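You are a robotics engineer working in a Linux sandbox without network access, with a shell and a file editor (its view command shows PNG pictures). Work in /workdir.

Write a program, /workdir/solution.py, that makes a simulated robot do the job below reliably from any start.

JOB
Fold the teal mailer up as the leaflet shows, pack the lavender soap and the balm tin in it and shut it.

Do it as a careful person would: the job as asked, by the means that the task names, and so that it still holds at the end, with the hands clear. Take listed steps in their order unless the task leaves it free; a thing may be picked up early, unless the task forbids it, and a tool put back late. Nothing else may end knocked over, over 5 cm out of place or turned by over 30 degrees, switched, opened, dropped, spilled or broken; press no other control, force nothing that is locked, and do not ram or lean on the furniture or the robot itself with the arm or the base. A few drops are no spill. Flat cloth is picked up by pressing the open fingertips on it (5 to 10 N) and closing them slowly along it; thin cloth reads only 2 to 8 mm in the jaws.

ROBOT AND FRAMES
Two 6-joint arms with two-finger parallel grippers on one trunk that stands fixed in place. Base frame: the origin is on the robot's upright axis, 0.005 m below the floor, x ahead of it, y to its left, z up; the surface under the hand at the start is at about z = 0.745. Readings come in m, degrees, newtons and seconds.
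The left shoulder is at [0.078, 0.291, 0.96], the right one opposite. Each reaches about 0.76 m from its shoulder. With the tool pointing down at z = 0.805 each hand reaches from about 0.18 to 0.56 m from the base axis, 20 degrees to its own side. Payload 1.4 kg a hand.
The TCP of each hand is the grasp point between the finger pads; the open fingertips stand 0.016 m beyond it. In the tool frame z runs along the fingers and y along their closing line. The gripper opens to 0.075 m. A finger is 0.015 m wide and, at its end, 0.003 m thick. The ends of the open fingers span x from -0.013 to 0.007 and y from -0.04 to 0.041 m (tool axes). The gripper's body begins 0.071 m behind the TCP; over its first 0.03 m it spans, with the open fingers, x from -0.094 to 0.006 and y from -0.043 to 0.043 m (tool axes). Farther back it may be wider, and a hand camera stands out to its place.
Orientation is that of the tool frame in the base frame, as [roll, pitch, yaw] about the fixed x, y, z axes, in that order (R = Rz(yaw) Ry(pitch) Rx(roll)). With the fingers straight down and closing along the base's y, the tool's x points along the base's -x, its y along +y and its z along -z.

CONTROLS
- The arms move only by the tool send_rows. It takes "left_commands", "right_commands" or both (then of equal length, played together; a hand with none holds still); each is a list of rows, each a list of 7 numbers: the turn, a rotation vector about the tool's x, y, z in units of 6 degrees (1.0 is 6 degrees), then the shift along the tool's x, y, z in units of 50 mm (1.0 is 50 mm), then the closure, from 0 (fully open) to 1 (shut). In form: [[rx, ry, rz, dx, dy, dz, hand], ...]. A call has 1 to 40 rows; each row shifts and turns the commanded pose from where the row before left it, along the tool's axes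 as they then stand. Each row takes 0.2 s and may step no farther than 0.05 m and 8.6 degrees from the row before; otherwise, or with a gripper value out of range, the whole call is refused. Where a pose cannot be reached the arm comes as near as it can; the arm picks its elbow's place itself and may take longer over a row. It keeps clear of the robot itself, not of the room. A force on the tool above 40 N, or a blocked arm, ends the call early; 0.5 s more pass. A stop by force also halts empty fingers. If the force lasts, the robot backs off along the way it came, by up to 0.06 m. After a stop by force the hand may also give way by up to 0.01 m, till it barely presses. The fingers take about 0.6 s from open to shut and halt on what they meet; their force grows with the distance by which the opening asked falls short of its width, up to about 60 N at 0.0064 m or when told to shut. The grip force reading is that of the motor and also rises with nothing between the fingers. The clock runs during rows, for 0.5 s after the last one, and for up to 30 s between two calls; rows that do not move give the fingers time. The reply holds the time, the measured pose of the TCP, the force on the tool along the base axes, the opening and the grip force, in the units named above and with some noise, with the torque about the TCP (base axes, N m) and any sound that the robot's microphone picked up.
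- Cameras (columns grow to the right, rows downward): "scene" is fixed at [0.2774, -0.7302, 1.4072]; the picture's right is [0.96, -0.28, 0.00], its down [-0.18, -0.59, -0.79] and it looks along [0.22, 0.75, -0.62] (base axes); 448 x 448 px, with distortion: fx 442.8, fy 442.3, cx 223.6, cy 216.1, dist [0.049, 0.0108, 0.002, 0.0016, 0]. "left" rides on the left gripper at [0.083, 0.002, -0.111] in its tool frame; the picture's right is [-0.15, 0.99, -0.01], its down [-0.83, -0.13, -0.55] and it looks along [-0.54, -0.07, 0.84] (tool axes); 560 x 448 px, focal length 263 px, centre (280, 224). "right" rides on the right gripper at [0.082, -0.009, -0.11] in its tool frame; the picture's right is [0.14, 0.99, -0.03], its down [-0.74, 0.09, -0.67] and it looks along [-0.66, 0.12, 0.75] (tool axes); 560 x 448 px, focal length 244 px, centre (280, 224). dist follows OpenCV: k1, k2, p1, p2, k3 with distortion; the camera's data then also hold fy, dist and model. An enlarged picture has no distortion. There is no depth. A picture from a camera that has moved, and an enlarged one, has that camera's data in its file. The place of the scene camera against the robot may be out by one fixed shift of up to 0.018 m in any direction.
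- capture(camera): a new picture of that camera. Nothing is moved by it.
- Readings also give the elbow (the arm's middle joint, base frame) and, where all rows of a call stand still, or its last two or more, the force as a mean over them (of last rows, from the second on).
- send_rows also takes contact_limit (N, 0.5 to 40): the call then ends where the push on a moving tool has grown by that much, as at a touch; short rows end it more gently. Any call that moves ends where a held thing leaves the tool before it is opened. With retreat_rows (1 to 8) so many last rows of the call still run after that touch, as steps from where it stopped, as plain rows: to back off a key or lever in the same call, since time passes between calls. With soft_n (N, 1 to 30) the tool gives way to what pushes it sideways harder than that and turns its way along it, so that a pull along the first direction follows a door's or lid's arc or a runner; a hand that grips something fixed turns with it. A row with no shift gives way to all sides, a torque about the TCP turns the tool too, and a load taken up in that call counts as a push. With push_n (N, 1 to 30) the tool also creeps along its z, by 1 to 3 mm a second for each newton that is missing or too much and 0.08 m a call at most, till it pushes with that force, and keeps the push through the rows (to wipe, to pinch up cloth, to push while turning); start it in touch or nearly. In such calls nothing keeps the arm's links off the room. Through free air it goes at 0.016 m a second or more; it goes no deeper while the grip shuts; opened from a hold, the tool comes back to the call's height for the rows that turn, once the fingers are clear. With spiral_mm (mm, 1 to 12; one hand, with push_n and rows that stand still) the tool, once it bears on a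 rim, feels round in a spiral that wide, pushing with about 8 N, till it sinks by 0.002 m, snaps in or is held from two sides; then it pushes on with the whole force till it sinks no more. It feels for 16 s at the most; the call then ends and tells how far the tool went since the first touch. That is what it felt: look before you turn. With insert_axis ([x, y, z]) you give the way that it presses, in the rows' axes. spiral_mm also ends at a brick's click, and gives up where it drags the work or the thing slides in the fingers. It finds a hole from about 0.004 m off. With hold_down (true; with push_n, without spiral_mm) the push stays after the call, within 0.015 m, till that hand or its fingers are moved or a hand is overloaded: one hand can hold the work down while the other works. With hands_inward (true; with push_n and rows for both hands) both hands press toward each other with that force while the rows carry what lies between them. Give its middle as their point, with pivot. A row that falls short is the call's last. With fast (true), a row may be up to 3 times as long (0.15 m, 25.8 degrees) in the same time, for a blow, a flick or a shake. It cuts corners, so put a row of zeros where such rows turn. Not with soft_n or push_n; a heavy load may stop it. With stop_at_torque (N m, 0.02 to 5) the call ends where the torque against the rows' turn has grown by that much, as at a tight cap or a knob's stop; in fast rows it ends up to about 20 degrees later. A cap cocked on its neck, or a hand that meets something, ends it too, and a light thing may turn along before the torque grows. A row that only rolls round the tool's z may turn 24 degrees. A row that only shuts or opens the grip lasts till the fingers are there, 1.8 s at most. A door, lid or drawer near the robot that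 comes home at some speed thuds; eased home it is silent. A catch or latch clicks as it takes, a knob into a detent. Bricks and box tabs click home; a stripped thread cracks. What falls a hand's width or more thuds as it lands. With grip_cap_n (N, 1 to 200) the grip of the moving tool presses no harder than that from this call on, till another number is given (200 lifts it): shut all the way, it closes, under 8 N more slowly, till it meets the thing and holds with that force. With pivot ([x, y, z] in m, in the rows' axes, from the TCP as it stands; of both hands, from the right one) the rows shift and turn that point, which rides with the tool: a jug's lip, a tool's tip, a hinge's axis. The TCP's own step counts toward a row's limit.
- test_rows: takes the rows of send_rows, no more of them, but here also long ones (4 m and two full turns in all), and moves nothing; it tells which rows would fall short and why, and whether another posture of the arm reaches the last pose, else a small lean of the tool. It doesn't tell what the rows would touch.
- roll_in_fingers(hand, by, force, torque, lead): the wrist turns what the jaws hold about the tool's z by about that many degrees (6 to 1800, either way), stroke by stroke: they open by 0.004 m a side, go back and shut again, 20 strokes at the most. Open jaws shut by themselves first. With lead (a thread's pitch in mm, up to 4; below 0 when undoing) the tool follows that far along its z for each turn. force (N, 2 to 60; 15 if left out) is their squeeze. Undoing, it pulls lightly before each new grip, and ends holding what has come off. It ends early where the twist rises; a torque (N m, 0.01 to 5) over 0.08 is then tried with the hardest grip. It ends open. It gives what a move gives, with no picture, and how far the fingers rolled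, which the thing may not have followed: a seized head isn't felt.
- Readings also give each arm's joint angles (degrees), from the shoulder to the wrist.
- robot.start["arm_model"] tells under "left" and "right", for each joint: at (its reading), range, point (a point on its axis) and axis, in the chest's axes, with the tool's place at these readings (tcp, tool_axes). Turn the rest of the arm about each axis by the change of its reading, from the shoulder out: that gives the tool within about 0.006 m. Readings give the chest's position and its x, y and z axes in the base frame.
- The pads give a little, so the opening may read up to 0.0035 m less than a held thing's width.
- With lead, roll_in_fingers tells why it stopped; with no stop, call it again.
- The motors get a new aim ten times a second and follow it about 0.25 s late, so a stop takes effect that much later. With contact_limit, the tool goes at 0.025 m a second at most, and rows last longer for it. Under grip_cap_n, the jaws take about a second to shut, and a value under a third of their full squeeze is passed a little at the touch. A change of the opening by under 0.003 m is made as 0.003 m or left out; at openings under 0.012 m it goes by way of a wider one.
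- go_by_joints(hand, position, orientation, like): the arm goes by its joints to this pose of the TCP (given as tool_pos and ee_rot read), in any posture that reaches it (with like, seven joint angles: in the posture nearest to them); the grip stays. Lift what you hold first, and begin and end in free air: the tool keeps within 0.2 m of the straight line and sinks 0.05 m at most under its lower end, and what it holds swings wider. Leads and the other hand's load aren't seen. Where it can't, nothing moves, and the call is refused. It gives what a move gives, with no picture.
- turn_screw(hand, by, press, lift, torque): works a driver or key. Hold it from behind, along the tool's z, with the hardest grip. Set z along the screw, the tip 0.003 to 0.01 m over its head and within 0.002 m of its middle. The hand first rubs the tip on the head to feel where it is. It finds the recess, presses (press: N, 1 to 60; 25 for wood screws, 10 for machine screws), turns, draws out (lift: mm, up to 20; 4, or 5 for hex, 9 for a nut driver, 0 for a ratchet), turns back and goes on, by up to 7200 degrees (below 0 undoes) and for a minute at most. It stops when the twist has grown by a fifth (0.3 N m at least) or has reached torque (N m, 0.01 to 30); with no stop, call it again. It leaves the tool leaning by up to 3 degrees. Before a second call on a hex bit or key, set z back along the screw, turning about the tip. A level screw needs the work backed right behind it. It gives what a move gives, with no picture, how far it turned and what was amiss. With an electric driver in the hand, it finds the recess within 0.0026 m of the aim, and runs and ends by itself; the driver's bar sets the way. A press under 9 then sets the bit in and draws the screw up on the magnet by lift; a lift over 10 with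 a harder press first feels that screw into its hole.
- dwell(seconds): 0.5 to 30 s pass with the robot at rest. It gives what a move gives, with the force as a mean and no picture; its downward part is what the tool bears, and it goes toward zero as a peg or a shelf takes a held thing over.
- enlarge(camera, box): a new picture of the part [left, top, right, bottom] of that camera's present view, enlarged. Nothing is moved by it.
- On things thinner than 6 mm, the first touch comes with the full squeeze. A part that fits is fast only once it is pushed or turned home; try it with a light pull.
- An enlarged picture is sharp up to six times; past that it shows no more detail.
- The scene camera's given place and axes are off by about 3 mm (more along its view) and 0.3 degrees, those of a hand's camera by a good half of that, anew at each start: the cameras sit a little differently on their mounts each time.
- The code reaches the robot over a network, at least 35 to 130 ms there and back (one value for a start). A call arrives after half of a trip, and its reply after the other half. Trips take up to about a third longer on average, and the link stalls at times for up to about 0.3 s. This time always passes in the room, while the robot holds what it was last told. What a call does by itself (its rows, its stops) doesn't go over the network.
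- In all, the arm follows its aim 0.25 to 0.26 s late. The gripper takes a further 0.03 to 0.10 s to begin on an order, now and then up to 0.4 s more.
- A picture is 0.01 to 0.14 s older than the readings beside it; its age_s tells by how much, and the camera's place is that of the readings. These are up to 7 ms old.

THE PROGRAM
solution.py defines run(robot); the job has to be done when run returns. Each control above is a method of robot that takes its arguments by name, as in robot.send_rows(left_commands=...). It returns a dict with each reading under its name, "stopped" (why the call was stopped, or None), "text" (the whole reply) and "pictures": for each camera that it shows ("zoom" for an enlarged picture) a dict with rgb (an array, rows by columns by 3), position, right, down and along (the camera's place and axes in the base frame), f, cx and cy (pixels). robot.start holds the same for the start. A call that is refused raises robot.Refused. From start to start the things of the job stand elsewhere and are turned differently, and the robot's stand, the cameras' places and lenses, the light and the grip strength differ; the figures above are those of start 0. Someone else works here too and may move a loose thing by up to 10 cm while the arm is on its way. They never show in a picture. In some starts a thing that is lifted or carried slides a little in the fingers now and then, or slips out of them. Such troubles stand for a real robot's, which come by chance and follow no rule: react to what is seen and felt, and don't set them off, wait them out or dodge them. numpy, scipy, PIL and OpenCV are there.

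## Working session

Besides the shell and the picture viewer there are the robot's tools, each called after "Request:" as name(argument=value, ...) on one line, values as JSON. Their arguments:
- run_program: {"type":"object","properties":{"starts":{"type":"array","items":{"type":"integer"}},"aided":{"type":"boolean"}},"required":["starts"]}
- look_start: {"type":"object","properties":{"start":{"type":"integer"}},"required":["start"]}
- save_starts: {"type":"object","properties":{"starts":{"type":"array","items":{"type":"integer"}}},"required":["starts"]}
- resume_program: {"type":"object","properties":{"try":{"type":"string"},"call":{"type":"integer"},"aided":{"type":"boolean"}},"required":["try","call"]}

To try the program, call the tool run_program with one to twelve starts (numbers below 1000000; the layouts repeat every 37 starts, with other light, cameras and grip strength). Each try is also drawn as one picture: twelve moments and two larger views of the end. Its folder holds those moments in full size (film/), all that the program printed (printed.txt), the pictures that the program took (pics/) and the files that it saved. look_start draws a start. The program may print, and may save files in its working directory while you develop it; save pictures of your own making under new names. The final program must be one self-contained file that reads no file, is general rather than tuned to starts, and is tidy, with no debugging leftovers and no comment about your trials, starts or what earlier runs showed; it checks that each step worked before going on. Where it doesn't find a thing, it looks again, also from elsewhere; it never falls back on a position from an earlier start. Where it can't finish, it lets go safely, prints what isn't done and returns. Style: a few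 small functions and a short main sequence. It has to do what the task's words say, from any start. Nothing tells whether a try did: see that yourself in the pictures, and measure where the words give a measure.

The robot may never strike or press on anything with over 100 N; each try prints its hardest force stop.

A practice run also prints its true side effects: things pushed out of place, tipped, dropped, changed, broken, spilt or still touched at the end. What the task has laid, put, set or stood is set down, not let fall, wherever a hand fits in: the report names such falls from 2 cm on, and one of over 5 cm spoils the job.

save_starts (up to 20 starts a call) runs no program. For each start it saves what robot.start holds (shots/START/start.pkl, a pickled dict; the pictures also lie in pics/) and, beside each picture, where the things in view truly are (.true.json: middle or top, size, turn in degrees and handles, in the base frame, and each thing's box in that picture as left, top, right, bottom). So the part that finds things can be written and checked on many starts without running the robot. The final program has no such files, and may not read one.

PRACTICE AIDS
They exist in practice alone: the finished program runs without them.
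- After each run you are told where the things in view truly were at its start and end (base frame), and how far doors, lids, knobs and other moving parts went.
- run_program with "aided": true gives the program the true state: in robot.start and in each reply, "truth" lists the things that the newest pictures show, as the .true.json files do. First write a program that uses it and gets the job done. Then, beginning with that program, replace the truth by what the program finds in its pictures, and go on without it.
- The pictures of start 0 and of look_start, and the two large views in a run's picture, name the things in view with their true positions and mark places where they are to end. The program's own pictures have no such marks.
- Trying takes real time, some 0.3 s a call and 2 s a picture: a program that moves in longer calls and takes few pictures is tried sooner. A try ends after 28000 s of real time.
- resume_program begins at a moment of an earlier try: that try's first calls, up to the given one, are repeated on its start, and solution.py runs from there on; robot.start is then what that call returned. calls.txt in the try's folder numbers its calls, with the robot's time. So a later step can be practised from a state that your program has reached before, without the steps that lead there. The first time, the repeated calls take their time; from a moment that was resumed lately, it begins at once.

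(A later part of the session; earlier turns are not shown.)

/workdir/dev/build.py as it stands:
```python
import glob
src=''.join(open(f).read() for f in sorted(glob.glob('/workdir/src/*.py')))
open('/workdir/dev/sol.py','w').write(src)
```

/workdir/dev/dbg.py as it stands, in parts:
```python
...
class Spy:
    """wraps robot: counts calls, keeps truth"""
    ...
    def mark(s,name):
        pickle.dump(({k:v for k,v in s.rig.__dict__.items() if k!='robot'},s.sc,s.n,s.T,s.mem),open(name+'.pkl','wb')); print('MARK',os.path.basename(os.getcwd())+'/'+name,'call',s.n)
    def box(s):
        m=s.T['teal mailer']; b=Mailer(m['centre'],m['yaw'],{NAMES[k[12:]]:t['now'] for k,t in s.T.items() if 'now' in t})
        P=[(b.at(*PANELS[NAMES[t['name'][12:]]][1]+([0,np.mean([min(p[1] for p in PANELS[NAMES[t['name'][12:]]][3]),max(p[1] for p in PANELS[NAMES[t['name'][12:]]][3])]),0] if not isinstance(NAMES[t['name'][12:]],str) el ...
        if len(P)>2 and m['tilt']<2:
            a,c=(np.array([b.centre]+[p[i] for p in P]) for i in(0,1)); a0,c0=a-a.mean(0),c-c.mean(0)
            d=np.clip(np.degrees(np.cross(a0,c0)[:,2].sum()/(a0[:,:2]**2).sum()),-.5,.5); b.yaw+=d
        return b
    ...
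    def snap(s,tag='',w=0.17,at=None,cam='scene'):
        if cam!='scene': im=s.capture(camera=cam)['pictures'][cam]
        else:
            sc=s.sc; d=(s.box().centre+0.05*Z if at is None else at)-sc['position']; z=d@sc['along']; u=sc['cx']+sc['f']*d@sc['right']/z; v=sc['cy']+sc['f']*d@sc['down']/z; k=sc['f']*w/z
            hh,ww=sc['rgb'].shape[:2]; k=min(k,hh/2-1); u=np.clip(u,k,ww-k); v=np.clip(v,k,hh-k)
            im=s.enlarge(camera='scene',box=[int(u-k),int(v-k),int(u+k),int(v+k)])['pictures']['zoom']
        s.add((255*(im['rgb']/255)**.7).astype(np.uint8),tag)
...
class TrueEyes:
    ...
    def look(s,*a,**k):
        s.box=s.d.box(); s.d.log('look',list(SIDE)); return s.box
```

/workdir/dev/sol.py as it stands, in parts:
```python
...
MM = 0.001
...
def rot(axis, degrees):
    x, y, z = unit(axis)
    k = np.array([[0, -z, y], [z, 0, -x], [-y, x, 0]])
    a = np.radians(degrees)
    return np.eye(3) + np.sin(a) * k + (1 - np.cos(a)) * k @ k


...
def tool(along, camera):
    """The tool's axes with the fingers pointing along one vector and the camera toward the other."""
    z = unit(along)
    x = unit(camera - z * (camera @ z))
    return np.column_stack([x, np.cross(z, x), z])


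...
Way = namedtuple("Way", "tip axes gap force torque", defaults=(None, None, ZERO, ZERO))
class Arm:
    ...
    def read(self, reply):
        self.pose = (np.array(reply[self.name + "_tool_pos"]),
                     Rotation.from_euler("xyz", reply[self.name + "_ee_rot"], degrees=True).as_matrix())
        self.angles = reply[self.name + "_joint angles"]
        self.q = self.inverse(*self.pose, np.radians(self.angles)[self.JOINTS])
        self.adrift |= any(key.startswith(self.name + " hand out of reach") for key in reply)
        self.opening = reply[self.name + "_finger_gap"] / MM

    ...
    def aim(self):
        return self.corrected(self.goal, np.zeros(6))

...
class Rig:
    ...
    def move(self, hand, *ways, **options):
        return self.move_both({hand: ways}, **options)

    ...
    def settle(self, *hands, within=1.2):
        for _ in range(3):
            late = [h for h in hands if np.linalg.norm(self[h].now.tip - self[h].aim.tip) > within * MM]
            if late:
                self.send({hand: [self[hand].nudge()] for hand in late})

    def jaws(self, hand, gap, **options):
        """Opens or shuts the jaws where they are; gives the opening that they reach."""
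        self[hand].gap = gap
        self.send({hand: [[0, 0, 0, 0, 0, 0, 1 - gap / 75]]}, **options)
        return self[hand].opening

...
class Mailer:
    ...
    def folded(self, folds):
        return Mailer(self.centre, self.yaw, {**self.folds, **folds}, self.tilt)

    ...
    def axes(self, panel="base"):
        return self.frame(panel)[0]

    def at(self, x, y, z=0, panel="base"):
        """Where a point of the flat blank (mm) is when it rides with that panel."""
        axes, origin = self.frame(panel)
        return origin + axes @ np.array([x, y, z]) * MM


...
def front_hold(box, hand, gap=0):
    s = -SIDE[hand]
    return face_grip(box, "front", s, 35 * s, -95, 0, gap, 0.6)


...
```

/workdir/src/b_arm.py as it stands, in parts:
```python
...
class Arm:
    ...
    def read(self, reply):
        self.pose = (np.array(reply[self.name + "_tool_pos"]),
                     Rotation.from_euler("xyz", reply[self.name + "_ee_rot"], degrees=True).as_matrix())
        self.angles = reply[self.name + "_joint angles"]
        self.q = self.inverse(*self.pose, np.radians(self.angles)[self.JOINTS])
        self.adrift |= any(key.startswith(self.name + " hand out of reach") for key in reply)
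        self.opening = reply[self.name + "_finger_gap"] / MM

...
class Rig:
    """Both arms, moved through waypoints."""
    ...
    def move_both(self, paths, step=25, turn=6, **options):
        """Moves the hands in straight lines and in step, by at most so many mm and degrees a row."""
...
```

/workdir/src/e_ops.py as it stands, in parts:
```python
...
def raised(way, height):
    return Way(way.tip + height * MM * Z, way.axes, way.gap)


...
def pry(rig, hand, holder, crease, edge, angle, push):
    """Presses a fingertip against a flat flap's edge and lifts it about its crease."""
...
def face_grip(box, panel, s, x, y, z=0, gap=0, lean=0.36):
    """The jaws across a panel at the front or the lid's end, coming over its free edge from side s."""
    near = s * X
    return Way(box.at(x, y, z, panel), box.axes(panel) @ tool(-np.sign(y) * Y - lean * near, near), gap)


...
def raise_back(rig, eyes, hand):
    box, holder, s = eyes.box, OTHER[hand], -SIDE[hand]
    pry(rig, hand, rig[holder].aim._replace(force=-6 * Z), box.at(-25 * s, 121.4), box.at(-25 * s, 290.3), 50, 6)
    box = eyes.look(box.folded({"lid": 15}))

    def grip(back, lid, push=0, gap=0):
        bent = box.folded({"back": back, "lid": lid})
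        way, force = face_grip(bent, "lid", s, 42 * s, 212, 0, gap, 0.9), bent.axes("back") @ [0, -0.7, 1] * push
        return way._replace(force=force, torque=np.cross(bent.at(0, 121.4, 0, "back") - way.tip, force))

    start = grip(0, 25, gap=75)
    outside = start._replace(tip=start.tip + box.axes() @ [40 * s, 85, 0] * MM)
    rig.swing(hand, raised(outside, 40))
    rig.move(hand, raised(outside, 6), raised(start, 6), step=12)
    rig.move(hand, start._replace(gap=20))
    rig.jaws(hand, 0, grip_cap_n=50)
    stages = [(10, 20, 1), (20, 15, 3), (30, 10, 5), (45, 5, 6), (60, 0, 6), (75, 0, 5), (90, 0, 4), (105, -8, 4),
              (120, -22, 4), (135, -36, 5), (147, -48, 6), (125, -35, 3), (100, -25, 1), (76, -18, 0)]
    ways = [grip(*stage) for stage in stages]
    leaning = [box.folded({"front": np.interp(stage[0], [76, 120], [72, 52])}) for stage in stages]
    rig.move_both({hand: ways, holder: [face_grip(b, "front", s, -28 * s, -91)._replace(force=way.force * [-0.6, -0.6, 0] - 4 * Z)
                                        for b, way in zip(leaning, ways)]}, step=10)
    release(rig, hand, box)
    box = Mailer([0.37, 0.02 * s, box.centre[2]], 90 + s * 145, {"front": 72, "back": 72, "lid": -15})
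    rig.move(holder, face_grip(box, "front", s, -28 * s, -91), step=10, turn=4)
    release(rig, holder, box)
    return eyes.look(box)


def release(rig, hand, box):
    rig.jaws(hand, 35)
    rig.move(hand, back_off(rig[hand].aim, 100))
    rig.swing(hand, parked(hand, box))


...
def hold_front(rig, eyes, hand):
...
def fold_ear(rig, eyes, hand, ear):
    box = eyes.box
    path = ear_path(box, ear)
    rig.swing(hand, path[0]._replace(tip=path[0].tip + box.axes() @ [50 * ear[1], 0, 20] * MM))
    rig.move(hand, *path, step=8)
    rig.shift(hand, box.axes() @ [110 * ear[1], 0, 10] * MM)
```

```bash
cd /workdir && python3 - <<'E'
s=open('src/e_ops.py').read()
s=s.replace('''    def grip(back, lid, push=0, gap=0):
        bent = box.folded({"back": back, "lid": lid})
        way, force = face_grip(bent, "lid", s, 42 * s, 212, 0, gap, 0.9), bent.axes("back") @ [0, -0.7, 1] * push
''','''    def grip(back, lid, push=0, press=0, gap=0):
        bent = box.folded({"back": back, "lid": lid})
        way, force = face_grip(bent, "lid", s, 42 * s, 212, 0, gap, 0.9), box.axes() @ [0, -push, -press]
''')
i=s.index("    stages = [(10"); j=s.index("    ways = [grip(*stage)")
s=s[:i]+'''    stages = [(10, 20, 2, 0), (20, 15, 6, 0), (30, 10, 9, 0), (45, 5, 9, 1), (60, 0, 8, 1), (90, 0, 6, 1), (105, 0, 7, 2),
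              (120, -10, 8, 3), (135, -25, 8, 5), (147, -38, 7, 8), (125, -22, 3, 3), (100, -12, 1, 1), (74, -6, 0, 0)]
'''+s[j:]
s=s.replace('"lid": -15','"lid": -6')
open('src/e_ops.py','w').write(s)
E
python3 dev/build.py; cat > solution.py <<'E'
import sys; sys.path.insert(0,'/workdir/dev')
from dbg import *
def run(robot):
    d=Spy(robot,'037_start0/a'); rig=d.rig; eyes=TrueEyes(d)
    raise_back(rig,eyes,'right'); d.mark('a')
    hold_front(rig,eyes,'right'); d.mark('b')
    for e in ('front ear','back ear'):
        fold_ear(rig,eyes,'left',(e,-1)); eyes.look()
    d.snap(); d.mark('c'); box=eyes.box; s=-1; d.verbose=True
    rig.move('left',raised(rig['left'].aim,60))
    pry(rig,'left',rig['right'].aim._replace(force=-10*Z),box.at(s*88.3,-10),box.at(s*223.5,-10),55,7); d.snap(); d.mark('d')
E
```

```text
(no output)
```

Request:
resume_program(try="037_start0", call=125, aided=true)

```text
start 0: the program ran to its end; ended at 361 s after 47 calls; force stops 1, the hardest at 41 N; side effects: gift front is still touched; picture: runs/040_start0/film.png
truly, at the start (base frame, m): teal mailer middle [0.424, 0.087, 0.747], turned 111.0 degrees; lavender soap middle [0.304, -0.266, 0.756], turned 176.0 degrees; teal mailer inside top [0.421, 0.086, 0.748], turned 111.0 degrees; balm tin middle [0.436, 0.391, 0.754], turned -72.0 degrees; teal mailer right back ear middle [0.304, 0.159, 0.747], turned to 0.0 degrees (shut 90.0, open 0.0); teal mailer right lid wing middle [0.224, 0.119, 0.747], turned to 0.0 degrees (shut 90.0, open 0.0); teal mailer right outer wall middle [0.382, 0.201, 0.747], turned to -0.0 degrees (shut 90.0, open 0.0); teal mailer right wall top middle [0.369, 0.234, 0.747], turned to 0.0 degrees (shut 90.0, open 0.0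); teal mailer back wall middle [0.341, 0.056, 0.747], turned to -0.0 degrees (shut 90.0, open 0.0); teal mailer left lid wing middle [0.295, -0.07, 0.747], turned to 0.0 degrees (shut 90.0, open 0.0); teal mailer right inner wall middle [0.357, 0.267, 0.747], turned to 0.0 degrees (shut 90.0, open 0.0); teal mailer lid middle [0.259, 0.025, 0.747], turned to -0.0 degrees (shut 90.0, open 0.0); teal mailer tuck flap middle [0.181, -0.005, 0.747], turned to -0.0 degrees (shut 90.0, open 0.0); teal mailer left back ear middle [0.381, -0.047, 0.747], turned to 0.0 degrees (shut 90.0, open 0.0); teal mailer right front ear middle [0.468, 0.221, 0.747], turned to -0.0 degrees (shut 90.0, open 0.0); teal mailer front wall middle [0.507, 0.119, 0.747], turned to 0.0 degrees (shut 90.0, open 0.0)
truly, at the end (base frame, m): teal mailer middle [0.385, -0.003, 0.747], turned -90.0 degrees; lavender soap middle [0.475, -0.416, 0.756], turned 143.0 degrees; teal mailer inside top [0.389, -0.003, 0.748], turned -90.0 degrees; balm tin middle [0.436, 0.391, 0.754], turned -72.0 degrees; teal mailer front wall middle [0.315, -0.003, 0.776], turned to 64.3 degrees (shut 90.0, open 0.0); teal mailer right front ear middle [0.314, -0.113, 0.775], turned to -1.0 degrees (shut 90.0, open 0.0); teal mailer right outer wall middle [0.385, -0.124, 0.747], turned to 0.0 degrees (shut 90.0, open 0.0); teal mailer left back ear middle [0.436, 0.091, 0.785], turned to 66.4 degrees (shut 90.0, open 0.0); teal mailer left front ear middle [0.316, 0.107, 0.775], turned to -0.9 degrees (shut 90.0, open 0.0); teal mailer left inner wall middle [0.386, 0.185, 0.763], turned to 24.8 degrees (shut 90.0, open 0.0); teal mailer left outer wall middle [0.386, 0.118, 0.747], turned to 0.0 degrees (shut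 90.0, open 0.0); teal mailer left wall top middle [0.386, 0.153, 0.747], turned to 3.8 degrees (shut 90.0, open 0.0); teal mailer right wall top middle [0.385, -0.16, 0.747], turned to 0.0 degrees (shut 90.0, open 0.0); teal mailer left lid wing middle [0.519, 0.097, 0.834], turned to 0.4 degrees (shut 90.0, open 0.0); teal mailer back wall middle [0.457, -0.004, 0.776], turned to 63.0 degrees (shut 90.0, open 0.0); teal mailer right back ear middle [0.456, -0.114, 0.775], turned to -0.2 degrees (shut 90.0, open 0.0)
truly, parts that move: teal mailer right back ear turns from 90 (shut) to 0 (open) degrees: 0 at the start, -15.3 to 0.1 on the way, -0.2 at the end; teal mailer right lid wing turns from 90 (shut) to 0 (open) degrees: 0 at the start, 0 to 1.1 on the way, 1 at the end; teal mailer right outer wall turns from 90 (shut) to 0 (open) degrees: -0 at the start, -0 to 0.8 on the way, 0 at the end; teal mailer right wall top turns from 90 (shut) to 0 (open) degrees: 0 at the start, 0 to 0.1 on the way, 0 at the end; teal mailer back wall turns from 90 (shut) to 0 (open) degrees: -0 at the start, -1.5 to 144 on the way, 63 at the end; teal mailer left lid wing turns from 90 (shut) to 0 (open) degrees: 0 at the start, 0 to 0.4 on the way, 0.4 at the end; teal mailer right inner wall turns from 90 (shut) to 0 (open) degrees: 0 at the start, -0.1 to 0 on the way, -0 at the end; teal mailer lid turns from 90 (shut) to 0 (open) degrees: -0 at the start, -72.9 to 47.8 on the way, -31.5 at the end
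```

```bash
cd /workdir && cat tmp/log.txt
```

```text
[135] look box[373 45 747] y-167 t1 l[-23 -66 34] e[-3 3 1] f[-1 -1 3] g2.6 r[-20 254 148] e[-1 5 -1] f[-1 0 -1] g0.0 F72 B-2 L16
   # 140 {'right hand out of reach, approached as far as the arm can': 'row 33 (row 33: the arm would meet the other arm; short by 0.011 m and 3.0 degrees)'}
[149] look box[383 10 747] y-126 t0 l[-197 -249 179] e[-12 -10 -21] f[1 -1 -1] g74.5 r[299 115 199] e[0 -2 -1] f[2 -1 0] g75.1 F64 B68 L-30
MARK 040_start0/a call 149
[153] look box[387 -4 747] y-91 t0 l[-318 -96 179] e[-16 -4 -21] f[1 -1 -1] g74.5 r[34 -75 32] e[2 0 -3] f[-1 1 6] g2.0 F64 B64 L-32
MARK 040_start0/b call 153
   # 155 {'stopped': 'stopped in row 8 (left hand): the force on the tool passed its limit at 41 N (the readings are from after the stop); the commanded pose is now the measured one'}
[156] look box[386 -3 747] y-90 t0 l[-259 -74 12] e[-2 -1 -3] f[1 0 0] g0.0 r[35 -73 32] e[0 0 0] f[0 0 0] g2.0 F64 B64 L-32
[159] look box[386 -4 747] y-90 t0 l[-170 43 38] e[-1 0 -2] f[1 -1 0] g0.0 r[34 -73 33] e[0 0 0] f[0 1 0] g2.0 F64 B63 L-32 be-66
MARK 040_start0/c call 160
[161] . box[386 -3 747] y-90 t0 l[-169 47 99] e[-1 3 -1] f[0 0 -1] g0.0 F64 B63 L-32 be-66
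[162] . box[386 -3 747] y-90 t0 l[-229 -12 66] e[1 -3 -3] f[0 -2 0] g0.0 F64 B63 L-32 be-66
[163] . box[386 -3 747] y-90 t0 l[-230 -15 6] e[0 -6 -2] f[0 -1 2] g0.0 F64 B63 L-32 be-66
[164] . box[386 -3 747] y-90 t0 l[-230 -10 5] e[0 0 -3] f[0 2 0] g0.0 F64 B63 L-32 be-66
[165] . box[386 -3 747] y-90 t0 l[-231 -13 8] e[-1 -3 -1] f[0 2 0] g0.0 F64 B63 L-32 be-66
[166] . box[385 -3 747] y-90 t0 l[-230 -7 9] e[0 1 1] f[0 0 -1] g0.0 F64 B63 L-32 be-66
[167] . box[385 -3 747] y-90 t0 l[-230 -11 -2] e[-1 -2 -1] f[1 0 5] g0.0 F64 B63 L-32 be-66
[168] . box[385 -3 747] y-90 t0 l[-221 -11 -2] e[-1 -2 0] f[-9 -1 4] g0.0 r[33 -76 31] e[-2 -4 -1] f[4 -1 11] g2.0 F64 B63 L-32 be-66
[169] . box[385 -3 747] y-90 t0 l[-158 -7 71] e[7 2 -37] f[-2 -2 0] g0.0 F64 B63 L-32 be-66 t-4 i-25
[170] . box[385 -3 747] y-90 t0 l[-129 -6 94] e[36 3 -14] f[-1 -2 0] g0.0 F64 B63 L-32 be-66 t-4 i-25
[171] . box[385 -3 747] y-90 t0 l[-140 -6 121] e[1 -2 -1] f[0 0 0] g0.0 F64 B63 L-32 be-66 t-4 i-25
MARK 040_start0/d call 172
```

View /workdir/tmp/sheet0.png

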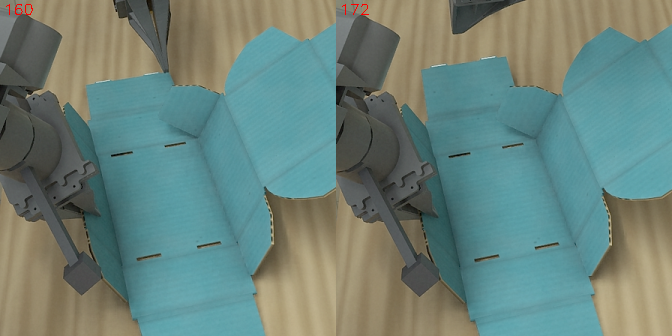

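```bash
cd /workdir
python3 - <<'E'
s=open('src/b_arm.py').read()
s=s.replace('''any(key.startswith(self.name + " hand out of reach") for key in reply)''','''any("out of reach" in key for key in reply)''')
open('src/b_arm.py','w').write(s)
s=open('src/e_ops.py').read()
i=s.index("    stages = [(10"); j=s.index("    release(rig, hand, box)\n")
s=s[:i]+'''    stages = [(10, 20, 2, 0), (20, 15, 6, 0), (30, 10, 9, 0), (45, 5, 9, 1), (60, 0, 8, 1), (90, 0, 5, 1), (105, 0, 5, 2),
              (120, -8, 5, 3), (135, -20, 4, 5), (147, -32, 2, 8), (125, -15, 1, 3), (100, -5, 0, 1), (74, 3, 0, 0)]
    ways = [grip(*stage) for stage in stages]
    stays = [face_grip(box.folded({"front": np.interp(back, [74, 110], [72, 52])}), "front", s, -28 * s, -91)
             ._replace(force=box.axes() @ [0, 0.4 * push * (back < 80), -3]) for back, _, push, _ in stages]
    rig.move_both({hand: ways, holder: stays}, step=10)
'''+s[j:]
s=s.replace('"lid": -6','"lid": 0')
open('src/e_ops.py','w').write(s)
E
python3 dev/build.py; cat > solution.py <<'E'
import sys; sys.path.insert(0,'/workdir/dev')
from dbg import *
def run(robot):
    d=Spy(robot,'037_start0/a'); rig=d.rig; eyes=TrueEyes(d)
    mb=Rig.move_both
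    def spy(self,paths,**k):
        big=len(paths)==2 and len(paths['left'])>5; d.verbose=big; d.chunk=5 if big else 40; r=mb(self,paths,**k); d.verbose=False; d.chunk=40; return r
    Rig.move_both=spy
    raise_back(rig,eyes,'right'); d.mark('a'); Rig.move_both=mb
    hold_front(rig,eyes,'right'); d.mark('b')
    for e in ('front ear','back ear'):
        fold_ear(rig,eyes,'left',(e,-1)); eyes.look()
    d.mark('c'); box=eyes.box; s=-1
    rig.move('left',raised(rig['left'].aim,60))
    pry(rig,'left',rig['right'].aim._replace(force=-10*Z),box.at(s*160,-10),box.at(s*223.5,-10),55,9); eyes.look(); d.snap(); d.mark('d')
E
```

```text
(no output)
```

Request:
resume_program(try="037_start0", call=125, aided=true)

```text
start 0: the program ran to its end; ended at 364 s after 54 calls; force stops 0; side effects: gift front is still touched; picture: runs/041_start0/film.png
truly, at the start (base frame, m): teal mailer middle [0.424, 0.087, 0.747], turned 111.0 degrees; lavender soap middle [0.304, -0.266, 0.756], turned 176.0 degrees; teal mailer inside top [0.421, 0.086, 0.748], turned 111.0 degrees; balm tin middle [0.436, 0.391, 0.754], turned -72.0 degrees; teal mailer right back ear middle [0.304, 0.159, 0.747], turned to 0.0 degrees (shut 90.0, open 0.0); teal mailer right lid wing middle [0.224, 0.119, 0.747], turned to 0.0 degrees (shut 90.0, open 0.0); teal mailer right outer wall middle [0.382, 0.201, 0.747], turned to -0.0 degrees (shut 90.0, open 0.0); teal mailer right wall top middle [0.369, 0.234, 0.747], turned to 0.0 degrees (shut 90.0, open 0.0); teal mailer back wall middle [0.341, 0.056, 0.747], turned to -0.0 degrees (shut 90.0, open 0.0); teal mailer left lid wing middle [0.295, -0.07, 0.747], turned to 0.0 degrees (shut 90.0, open 0.0);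 teal mailer right inner wall middle [0.357, 0.267, 0.747], turned to 0.0 degrees (shut 90.0, open 0.0); teal mailer lid middle [0.259, 0.025, 0.747], turned to -0.0 degrees (shut 90.0, open 0.0); teal mailer tuck flap middle [0.181, -0.005, 0.747], turned to -0.0 degrees (shut 90.0, open 0.0); teal mailer left back ear middle [0.381, -0.047, 0.747], turned to 0.0 degrees (shut 90.0, open 0.0); teal mailer right front ear middle [0.468, 0.221, 0.747], turned to -0.0 degrees (shut 90.0, open 0.0); teal mailer front wall middle [0.507, 0.119, 0.747], turned to 0.0 degrees (shut 90.0, open 0.0)
truly, at the end (base frame, m): teal mailer middle [0.388, -0.009, 0.747], turned -91.0 degrees; lavender soap middle [0.475, -0.416, 0.756], turned 143.0 degrees; teal mailer inside top [0.392, -0.01, 0.748], turned -91.0 degrees; balm tin middle [0.436, 0.391, 0.754], turned -72.0 degrees; teal mailer front wall middle [0.32, -0.008, 0.777], turned to 70.1 degrees (shut 90.0, open 0.0); teal mailer right front ear middle [0.318, -0.118, 0.776], turned to -0.8 degrees (shut 90.0, open 0.0); teal mailer left inner wall middle [0.392, 0.181, 0.756], turned to 15.8 degrees (shut 90.0, open 0.0); teal mailer left wall top middle [0.391, 0.147, 0.747], turned to -0.2 degrees (shut 90.0, open 0.0); teal mailer right outer wall middle [0.385, -0.13, 0.747], turned to 0.0 degrees (shut 90.0, open 0.0); teal mailer left outer wall middle [0.391, 0.111, 0.747], turned to 0.0 degrees (shut 90.0, open 0.0); teal mailer left front ear middle [0.345, 0.086, 0.784], turned to 67.4 degrees (shut 90.0, open 0.0); teal mailer left back ear middle [0.444, 0.084, 0.785], turned to 65.7 degrees (shut 90.0, open 0.0); teal mailer right wall top middle [0.384, -0.166, 0.747], turned to 0.1 degrees (shut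 90.0, open 0.0); teal mailer back wall middle [0.462, -0.011, 0.775], turned to 58.2 degrees (shut 90.0, open 0.0); teal mailer right back ear middle [0.459, -0.121, 0.773], turned to -1.2 degrees (shut 90.0, open 0.0); teal mailer left lid wing middle [0.51, 0.089, 0.849], turned to 0.4 degrees (shut 90.0, open 0.0)
truly, parts that move: teal mailer right back ear turns from 90 (shut) to 0 (open) degrees: 0 at the start, -2.9 to 0.1 on the way, -1.2 at the end; teal mailer right lid wing turns from 90 (shut) to 0 (open) degrees: 0 at the start, 0 to 0 on the way, 0 at the end; teal mailer right outer wall turns from 90 (shut) to 0 (open) degrees: -0 at the start, -0.1 to 2.5 on the way, 0 at the end; teal mailer right wall top turns from 90 (shut) to 0 (open) degrees: 0 at the start, 0 to 0.1 on the way, 0.1 at the end; teal mailer back wall turns from 90 (shut) to 0 (open) degrees: -0 at the start, -1 to 137.8 on the way, 58.2 at the end; teal mailer left lid wing turns from 90 (shut) to 0 (open) degrees: 0 at the start, 0 to 0.4 on the way, 0.4 at the end; teal mailer right inner wall turns from 90 (shut) to 0 (open) degrees: 0 at the start, 0 to 0 on the way, 0 at the end; teal mailer lid turns from 90 (shut) to 0 (open) degrees: -0 at the start, -24.8 to 47.2 on the way, 0.1 at the end
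```

```bash
cd /workdir && cat tmp/log.txt
```

```text
[135] look box[372 46 747] y-167 t0 l[-24 -66 34] e[-3 2 1] f[-1 -1 3] g2.6 r[-19 256 148] e[-1 6 0] f[1 0 0] g0.0 F72 L16
[140] . box[376 50 757] y-168 t10 l[-24 -65 25] e[-1 0 2] f[3 -4 5] g2.6 r[40 187 79] e[-6 89 -62] f[-2 5 0] g2.3 F82 B3 L24 o-2
[141] . box[376 56 760] y-168 t13 l[-23 -63 21] e[-2 -4 2] f[2 -6 8] g2.6 r[42 168 108] e[-5 64 -30] f[0 10 2] g2.3 F86 B8 L29 o+2 o-2
[142] . box[373 62 758] y-169 t12 l[-23 -63 24] e[-1 -10 2] f[-2 -5 8] g2.6 r[39 145 127] e[-4 34 -13] f[-1 10 2] g2.6 F84 B15 L40 o+2
[143] . box[372 60 747] y-169 t0 l[-24 -68 34] e[-1 -14 1] f[1 -5 10] g2.6 r[38 84 156] e[-3 -26 5] f[-2 6 5] g2.6 F68 B74 L6 T-2
[144] . box[372 61 747] y-169 t0 l[-24 -72 30] e[-1 -19 -3] f[2 -7 13] g2.6 r[37 39 159] e[-5 -72 8] f[-2 5 4] g2.6 F59 B92 L5 T-2
[145] . box[373 57 747] y-169 t0 l[-23 -77 27] e[0 -19 -5] f[2 -5 10] g2.6 r[37 -18 141] e[-6 -124 -9] f[-3 4 3] g2.3 F52 B129 L-21 T-2
   # 146 {'right hand out of reach, approached as far as the arm can': 'row 5 (row 5: the arm would meet the other arm; short by 0.009 m and 2.0 degrees)'}
[146] . box[373 57 747] y-169 t0 l[-23 -76 27] e[0 -19 -5] f[3 -7 10] g2.6 r[38 -33 130] e[-4 -140 -21] f[-2 2 10] g2.3 F52 B138 L-25 T-2 be+-3 be--3
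[147] . box[373 52 747] y-169 t0 l[-25 -77 28] e[-1 -15 -5] f[2 -4 5] g2.6 r[36 1 150] e[-5 -101 0] f[-2 -2 4] g2.3 F52 B116 L-11
[148] . box[374 52 747] y-169 t0 l[-24 -75 30] e[-1 -12 -3] f[2 -3 4] g2.6 r[37 46 160] e[-5 -55 9] f[-1 -2 0] g2.3 F57 B93
[149] . box[375 47 748] y-168 t1 l[-24 -68 32] e[0 -1 1] f[2 -2 5] g2.6 r[37 88 156] e[-8 -8 7] f[-2 -1 0] g2.3 F69 B77
[150] . box[375 47 748] y-168 t1 l[-24 -67 33] e[0 0 1] f[2 -2 5] g2.6 r[37 98 154] e[-8 2 5] f[-2 -1 0] g2.3 F72 B74
[159] look box[378 22 747] y-126 t0 l[-180 -225 200] e[0 1 0] f[1 0 -1] g74.5 r[308 122 199] e[1 -3 -1] f[1 -2 -1] g75.1 F70 B64
MARK 041_start0/a call 159
[163] look box[389 -9 747] y-92 t0 l[-306 -99 200] e[0 0 0] f[1 0 -2] g74.5 r[29 -73 35] e[1 0 -2] f[0 1 3] g2.3 F70 B62
MARK 041_start0/b call 163
[166] look box[389 -9 747] y-92 t0 l[-170 -41 35] e[-1 0 -4] f[-1 0 -1] g0.0 r[29 -74 34] e[1 -1 -2] f[1 0 7] g2.3 F70 B62 fe-68
[169] look box[388 -9 747] y-92 t0 l[-170 48 39] e[-2 2 -1] f[-1 -1 0] g0.0 r[29 -73 34] e[1 -1 -2] f[1 1 6] g2.3 F70 B58 fe-67 be-66
MARK 041_start0/c call 169
[178] look box[388 -9 747] y-91 t0 l[-217 -8 72] e[-3 1 -1] f[1 3 0] g0.0 r[28 -74 34] e[0 -2 -2] f[3 0 9] g2.3 F70 B58 fe-67 be-66 i-16
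MARK 041_start0/d call 179
```

```bash
cd /workdir && cat >> src/e_ops.py <<'E'


def side_way(box, s, out, height, tilt, gap, y=0):
    """The jaws across a side wall, with the inner fingertip so far out from its foot and so high (mm)."""
    axes = box.axes() @ rot(Y, s * tilt) @ tool(0.3 * Y - Z, -Y)
    across = box.axes() @ rot(Y, s * tilt) @ X * s
    return Way(box.at(s * (88.3 + out), y, height) + across * gap / 2 * MM, axes, gap)
E
python3 dev/build.py; cat > solution.py <<'E'
import sys; sys.path.insert(0,'/workdir/dev')
from dbg import *
def run(robot):
    d=Spy(robot,'041_start0/d'); rig=d.rig; eyes=TrueEyes(d); box=eyes.box; s=-1; h='left'; d.verbose=True
    W=lambda *a: side_way(box,s,*a)
    rig.move(h,W(160,50,25,0),W(150,6,25,0)); rig.settle(h)
    rig.move(h,W(140,3,25,0),W(120,4,25,0),W(112,25,25,0),step=6)
    arc=lambda a:W(113*np.cos(np.radians(a)),113*np.sin(np.radians(a)),25,0)
    rig.move(h,*map(arc,(25,35,45)),step=10)
    rig.move(h,*map(arc,(55,65,75)),step=10); d.snap(w=.13)
    rig.move(h,*map(arc,(85,95,105)),step=10)
    rig.move(h,*[W(-29,109,25,g) for g in range(5,76,5)]); d.snap(w=.13)
    rig.move(h,W(-42,97,25,75),W(-50,85,25,75),step=5)
    rig.move(h,W(-53,72,25,68),step=4); d.snap(w=.13)
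    rig.move(h,W(-53,60,22,62),W(-51,50,18,58),step=4); d.snap(w=.13); d.mark('a')
    rig.move(h,W(-47,40,14,52),W(-40,30,10,44),step=4); d.snap(w=.13)
    rig.move(h,W(-33,24,6,36),W(-25,21,3,28),W(-17,20,0,20),step=2); d.snap(w=.13)
    rig.move(h,W(-8,20,0,10),step=2); rig.jaws(h,0,grip_cap_n=25); d.snap(w=.13); d.snap(cam='left'); d.mark('b')
E
```

```text
(no output)
```

Request:
resume_program(try="041_start0", call=179, aided=true)

```text
start 0: the program ran to its end; ended at 393 s after 23 calls; force stops 0; side effects: gift front is still touched; gift left side is still touched; gift left inner is still touched; picture: runs/042_start0/film.png
truly, at the start (base frame, m): teal mailer middle [0.424, 0.087, 0.747], turned 111.0 degrees; lavender soap middle [0.304, -0.266, 0.756], turned 176.0 degrees; teal mailer inside top [0.421, 0.086, 0.748], turned 111.0 degrees; balm tin middle [0.436, 0.391, 0.754], turned -72.0 degrees; teal mailer right back ear middle [0.304, 0.159, 0.747], turned to 0.0 degrees (shut 90.0, open 0.0); teal mailer right lid wing middle [0.224, 0.119, 0.747], turned to 0.0 degrees (shut 90.0, open 0.0); teal mailer right outer wall middle [0.382, 0.201, 0.747], turned to -0.0 degrees (shut 90.0, open 0.0); teal mailer right wall top middle [0.369, 0.234, 0.747], turned to 0.0 degrees (shut 90.0, open 0.0); teal mailer back wall middle [0.341, 0.056, 0.747], turned to -0.0 degrees (shut 90.0, open 0.0); teal mailer left lid wing middle [0.295, -0.07, 0.747], turned to 0.0 degrees (shut 90.0, open 0.0); teal mailer right inner wall middle [0.357, 0.267, 0.747], turned to 0.0 degrees (shut 90.0, open 0.0); teal mailer lid middle [0.259, 0.025, 0.747], turned to -0.0 degrees (shut 90.0, open 0.0); teal mailer tuck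 flap middle [0.181, -0.005, 0.747], turned to -0.0 degrees (shut 90.0, open 0.0); teal mailer left back ear middle [0.381, -0.047, 0.747], turned to 0.0 degrees (shut 90.0, open 0.0); teal mailer right front ear middle [0.468, 0.221, 0.747], turned to -0.0 degrees (shut 90.0, open 0.0); teal mailer front wall middle [0.507, 0.119, 0.747], turned to 0.0 degrees (shut 90.0, open 0.0)
truly, at the end (base frame, m): teal mailer middle [0.388, -0.009, 0.747], turned -91.0 degrees; lavender soap middle [0.475, -0.416, 0.756], turned 143.0 degrees; teal mailer inside top [0.392, -0.009, 0.748], turned -91.0 degrees; teal mailer left inner wall middle [0.389, 0.055, 0.794], turned to 112.6 degrees (shut 90.0, open 0.0); teal mailer left wall top middle [0.389, 0.078, 0.815], turned to 26.0 degrees (shut 90.0, open 0.0); teal mailer left outer wall middle [0.389, 0.079, 0.78], turned to 89.6 degrees (shut 90.0, open 0.0); teal mailer left front ear middle [0.346, 0.077, 0.785], turned to 89.6 degrees (shut 90.0, open 0.0); teal mailer front wall middle [0.32, -0.008, 0.777], turned to 70.3 degrees (shut 90.0, open 0.0); teal mailer left back ear middle [0.439, 0.075, 0.786], turned to 89.8 degrees (shut 90.0, open 0.0); teal mailer right front ear middle [0.318, -0.118, 0.776], turned to -0.8 degrees (shut 90.0, open 0.0); teal mailer back wall middle [0.46, -0.011, 0.775], turned to 60.5 degrees (shut 90.0, open 0.0); teal mailer right outer wall middle [0.385, -0.13, 0.747], turned to 0.0 degrees (shut 90.0, open 0.0); teal mailer left lid wing middle [0.505, 0.09, 0.852], turned to 0.4 degrees (shut 90.0, open 0.0); teal mailer right wall top middle [0.385, -0.166, 0.747], turned to 0.1 degrees (shut 90.0, open 0.0); teal mailer lid middle [0.503, -0.011, 0.851], turned to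 0.0 degrees (shut 90.0, open 0.0); teal mailer right back ear middle [0.458, -0.121, 0.774], turned to -1.2 degrees (shut 90.0, open 0.0)
truly, parts that move: teal mailer right back ear turns from 90 (shut) to 0 (open) degrees: 0 at the start, -2.9 to 0.1 on the way, -1.2 at the end; teal mailer right lid wing turns from 90 (shut) to 0 (open) degrees: 0 at the start, 0 to 0 on the way, 0 at the end; teal mailer right outer wall turns from 90 (shut) to 0 (open) degrees: -0 at the start, -0.1 to 2.5 on the way, 0 at the end; teal mailer right wall top turns from 90 (shut) to 0 (open) degrees: 0 at the start, 0 to 0.1 on the way, 0.1 at the end; teal mailer back wall turns from 90 (shut) to 0 (open) degrees: -0 at the start, -1 to 137.8 on the way, 60.5 at the end; teal mailer left lid wing turns from 90 (shut) to 0 (open) degrees: 0 at the start, 0 to 0.4 on the way, 0.4 at the end; teal mailer right inner wall turns from 90 (shut) to 0 (open) degrees: 0 at the start, 0 to 0 on the way, 0 at the end; teal mailer lid turns from 90 (shut) to 0 (open) degrees: -0 at the start, -24.8 to 47.2 on the way, 0 at the end
```

```bash
cd /workdir && cat tmp/log.txt
```

```text
[180] . box[388 -9 747] y-91 t0 l[-245 -8 0] e[-7 -8 -6] f[0 -1 0] g0.0 F70 B58 fe-67 be-66 i-16
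[181] . box[388 -9 747] y-91 t0 l[-238 2 5] e[1 1 -1] f[-1 -1 0] g0.0 F70 B58 fe-67 be-66 i-16
[182] . box[388 -9 747] y-91 t0 l[-237 1 7] e[1 0 1] f[1 0 -1] g0.0 F70 B58 fe-67 be-66 i-16
[183] . box[388 -9 747] y-91 t0 l[-212 0 19] e[-11 -1 -6] f[-3 -1 -1] g0.0 F70 B58 fe-67 be-66 t-5 i-26
[184] . box[388 -9 747] y-91 t0 l[-172 0 76] e[-4 -1 -4] f[0 0 -2] g0.0 F70 B58 fe-67 be-66 o-22 t-12 i-37
[185] . box[388 -9 747] y-91 t0 l[-122 -1 106] e[-5 -1 -3] f[-2 -1 0] g0.0 F70 B58 fe-73 be-66 o-53 t-12 i-37
[187] . box[388 -9 747] y-91 t0 l[-61 -1 107] e[-2 -2 -2] f[-3 -1 1] g0.0 F70 B58 fe-89 be-89 o-88 t-10 i-33
[188] . box[388 -9 747] y-91 t0 l[-89 3 97] e[4 2 3] f[0 1 1] g75.1 F70 B58 fe-89 be-89 o-90 t-10 i-33
[190] . box[388 -9 747] y-91 t0 l[-71 2 71] e[1 1 2] f[-1 1 2] g75.1 F70 B58 fe-91 be-91 o-90 t-14 i-59
[191] . box[388 -9 747] y-91 t0 l[-66 2 58] e[0 1 1] f[-2 0 2] g67.9 F70 B58 fe-93 be-92 o-91 t-14 i-76
[193] . box[388 -9 747] y-91 t0 l[-62 2 44] e[3 1 3] f[-1 -2 2] g58.0 F70 B58 fe-89 be-90 o-90 t-12 i-100
MARK 042_start0/a call 194
[195] . box[388 -9 747] y-91 t0 l[-66 2 39] e[4 2 12] f[-4 -3 9] g44.4 F70 B58 fe-90 be-90 o-90 t-15 i-113
[197] . box[388 -9 747] y-91 t0 l[-69 2 36] e[12 2 16] f[-3 -3 10] g37.1 F70 B60 fe-89 be-90 o-90 t-24 i-114
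[199] . box[388 -9 747] y-91 t0 l[-71 3 36] e[14 3 16] f[1 0 6] g36.8 F70 B60 fe-89 be-90 o-90 t-26 i-112
[200] . box[388 -9 747] y-91 t0 l[-71 3 36] e[14 3 16] f[1 1 6] g36.5 F70 B60 fe-90 be-90 o-90 t-26 i-112
MARK 042_start0/b call 202
```

View /workdir/tmp/sheet0.png

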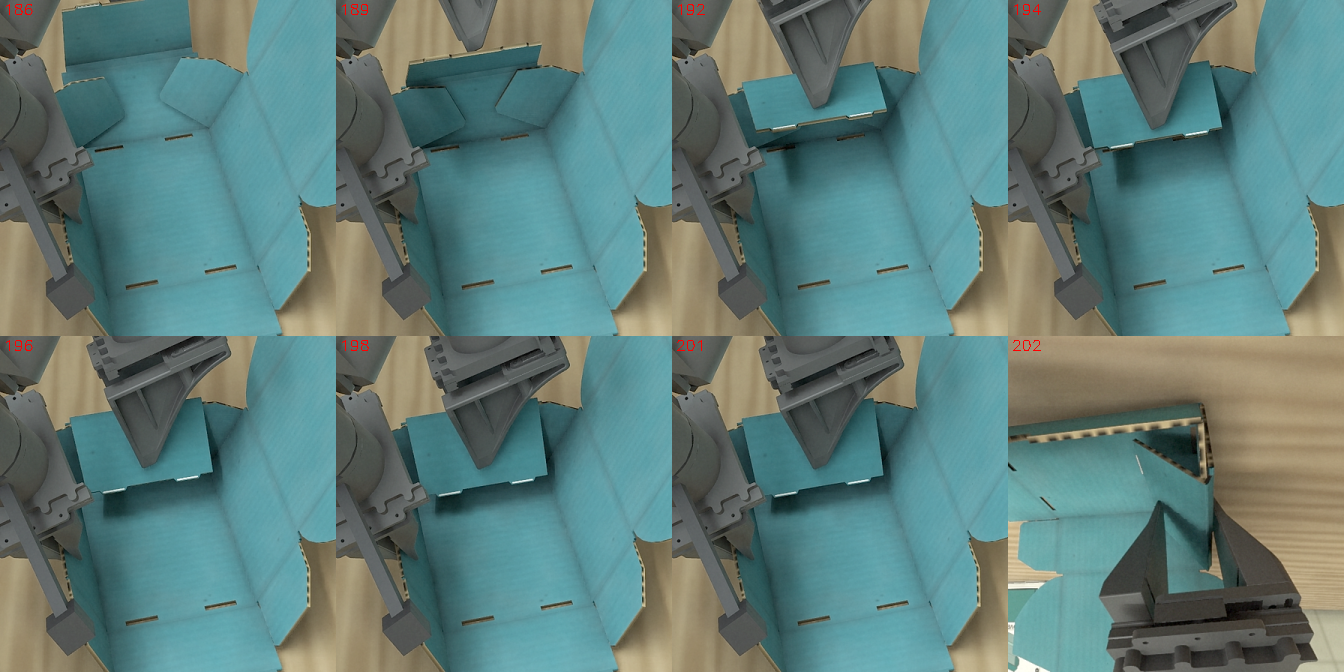

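```bash
cd /workdir
cat > solution.py <<'E'
import sys; sys.path.insert(0,'/workdir/dev')
from dbg import *
def run(robot):
    d=Spy(robot,'042_start0/b'); rig=d.rig; eyes=TrueEyes(d); box=eyes.box; s=-1; h='left'; o='right'; d.verbose=True
    W=lambda *a: side_way(box,s,*a)
    rig.move(o,*[front_hold(box.folded({'front':a}),o)._replace(force=-8*Z) for a in (80,93)],step=4)
    rig.move(h,W(-30,30,3,26)._replace(force=-10*Z,gap=None),W(-30,28,0,26)._replace(force=-18*Z,gap=None),step=1)
    rig.jaws(h,0,grip_cap_n=40)
    rig.move(h,W(-25,26,-4,20)._replace(force=-22*Z,gap=None),step=1)
    rig.jaws(h,0,grip_cap_n=60)
    rig.move(h,W(-15,22,0,15)._replace(force=-22*Z,gap=None),step=1)
    d.snap(w=.13); d.snap(cam='left'); d.mark('a')
E
```

```text
(no output)
```

Request:
resume_program(try="042_start0", call=202, aided=true)

```text
start 0: the program ran to its end; ended at 408 s after 8 calls; force stops 0; side effects: gift front is still touched; gift left side is still touched; gift left inner is still touched; picture: runs/043_start0/film.png
truly, at the start (base frame, m): teal mailer middle [0.424, 0.087, 0.747], turned 111.0 degrees; lavender soap middle [0.304, -0.266, 0.756], turned 176.0 degrees; teal mailer inside top [0.421, 0.086, 0.748], turned 111.0 degrees; balm tin middle [0.436, 0.391, 0.754], turned -72.0 degrees; teal mailer right back ear middle [0.304, 0.159, 0.747], turned to 0.0 degrees (shut 90.0, open 0.0); teal mailer right lid wing middle [0.224, 0.119, 0.747], turned to 0.0 degrees (shut 90.0, open 0.0); teal mailer right outer wall middle [0.382, 0.201, 0.747], turned to -0.0 degrees (shut 90.0, open 0.0); teal mailer right wall top middle [0.369, 0.234, 0.747], turned to 0.0 degrees (shut 90.0, open 0.0); teal mailer back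 wall middle [0.341, 0.056, 0.747], turned to -0.0 degrees (shut 90.0, open 0.0); teal mailer left lid wing middle [0.295, -0.07, 0.747], turned to 0.0 degrees (shut 90.0, open 0.0); teal mailer right inner wall middle [0.357, 0.267, 0.747], turned to 0.0 degrees (shut 90.0, open 0.0); teal mailer lid middle [0.259, 0.025, 0.747], turned to -0.0 degrees (shut 90.0, open 0.0); teal mailer tuck flap middle [0.181, -0.005, 0.747], turned to -0.0 degrees (shut 90.0, open 0.0); teal mailer left back ear middle [0.381, -0.047, 0.747], turned to 0.0 degrees (shut 90.0, open 0.0); teal mailer right front ear middle [0.468, 0.221, 0.747], turned to -0.0 degrees (shut 90.0, open 0.0); teal mailer front wall middle [0.507, 0.119, 0.747], turned to 0.0 degrees (shut 90.0, open 0.0)
truly, at the end (base frame, m): teal mailer middle [0.401, -0.011, 0.747], turned -90.0 degrees; lavender soap middle [0.475, -0.416, 0.756], turned 143.0 degrees; teal mailer inside top [0.405, -0.011, 0.748], turned -90.0 degrees; teal mailer left inner wall middle [0.401, 0.057, 0.79], turned to 115.2 degrees (shut 90.0, open 0.0); teal mailer left wall top middle [0.4, 0.076, 0.815], turned to 33.1 degrees (shut 90.0, open 0.0); teal mailer left outer wall middle [0.4, 0.078, 0.78], turned to 90.2 degrees (shut 90.0, open 0.0); teal mailer left front ear middle [0.369, 0.074, 0.778], turned to 89.7 degrees (shut 90.0, open 0.0); teal mailer front wall middle [0.344, -0.011, 0.779], turned to 90.3 degrees (shut 90.0, open 0.0); teal mailer left back ear middle [0.449, 0.074, 0.786], turned to 90.3 degrees (shut 90.0, open 0.0); teal mailer right front ear middle [0.345, -0.121, 0.778], turned to -0.8 degrees (shut 90.0, open 0.0); teal mailer right outer wall middle [0.401, -0.132, 0.747], turned to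 0.2 degrees (shut 90.0, open 0.0); teal mailer back wall middle [0.472, -0.01, 0.776], turned to 62.6 degrees (shut 90.0, open 0.0); teal mailer left lid wing middle [0.512, 0.091, 0.854], turned to 0.4 degrees (shut 90.0, open 0.0); teal mailer right wall top middle [0.401, -0.167, 0.747], turned to 0.1 degrees (shut 90.0, open 0.0); teal mailer right back ear middle [0.473, -0.12, 0.774], turned to -1.2 degrees (shut 90.0, open 0.0); teal mailer lid middle [0.512, -0.01, 0.853], turned to 0.1 degrees (shut 90.0, open 0.0)
truly, parts that move: teal mailer right back ear turns from 90 (shut) to 0 (open) degrees: 0 at the start, -1.2 to 0 on the way, -1.2 at the end; teal mailer right lid wing turns from 90 (shut) to 0 (open) degrees: 0 at the start, 0 to 0 on the way, 0 at the end; teal mailer right outer wall turns from 90 (shut) to 0 (open) degrees: -0 at the start, -0 to 2 on the way, 0.2 at the end; teal mailer right wall top turns from 90 (shut) to 0 (open) degrees: 0 at the start, 0 to 0.1 on the way, 0.1 at the end; teal mailer back wall turns from 90 (shut) to 0 (open) degrees: -0 at the start, -0 to 62.6 on the way, 62.6 at the end; teal mailer left lid wing turns from 90 (shut) to 0 (open) degrees: 0 at the start, 0 to 0.4 on the way, 0.4 at the end; teal mailer right inner wall turns from 90 (shut) to 0 (open) degrees: 0 at the start, 0 to 0 on the way, 0 at the end; teal mailer lid turns from 90 (shut) to 0 (open) degrees: -0 at the start, -0 to 0.1 on the way, 0.1 at the end
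```

```bash
cd /workdir && cat tmp/log.txt
```

```text
[203] . box[412 -4 756] y-89 t9 r[31 -66 43] e[-7 13 14] f[3 -7 16] g4.3 F71 B61 o+2 fe-90 be-90 o-90 t-27 i-113
[204] . box[401 -11 747] y-90 t0 l[-73 -1 35] e[1 10 7] f[-2 0 20] g32.5 F90 B62 fe-90 be-90 o-90 t-30 i-113
[205] . box[401 -11 747] y-90 t0 l[-73 -1 35] e[1 10 7] f[-3 0 20] g31.6 F90 B62 fe-90 be-90 o-90 t-30 i-114
[206] . box[401 -11 747] y-90 t0 l[-73 -2 34] e[2 10 7] f[-4 0 25] g30.7 F90 B62 fe-90 be-90 o-90 t-32 i-114
[207] . box[401 -11 747] y-90 t0 l[-74 -2 33] e[2 10 7] f[-4 1 25] g29.0 F90 B62 fe-90 be-91 o-90 t-32 i-116
[208] . box[401 -11 747] y-90 t0 l[-77 -2 33] e[6 9 11] f[1 0 25] g27.0 F90 B63 fe-90 be-90 o-90 t-33 i-115
MARK 043_start0/a call 210
```

```bash
cd /workdir
cat > solution.py <<'E'
import sys; sys.path.insert(0,'/workdir/dev')
from dbg import *
def run(robot):
    d=Spy(robot,'037_start0/c'); rig=d.rig; eyes=TrueEyes(d); d.verbose=True
    hand='right'; o='left'; box=eyes.box; box.centre[2]=.747
    def grip(back,lid,H,N):
        b=box.folded({'back':back,'lid':lid,'tuck':0}); w=face_grip(b,'lid',1,42,212,0,0,0.9); f=b.axes()@[0,-H,-N]
        return w._replace(force=f,torque=np.cross(b.at(0,121.4,0,'back')-w.tip,f))
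    rig.move(o,face_grip(box.folded({'front':50}),'front',1,-28,-91)._replace(force=-4*Z))
    rig.move(hand,grip(90,-5,2,2),grip(110,-15,3,4),grip(128,-30,2,7),step=8)
    release(rig,o,box); box=eyes.look()
    for b,N in ((140,10),(150,15),(160,20),(170,25),(175,30)):
        rig.move(hand,grip(b,100-b,0,N),step=4)
    d.snap()
    rig.move(hand,grip(150,-45,0,6),grip(125,-20,0,3),grip(100,0,0,2),grip(85,20,0,2),grip(85,5,0,0),step=8)
    release(rig,hand,box); d.snap(); d.mark('a')
E
```

```text
(no output)
```

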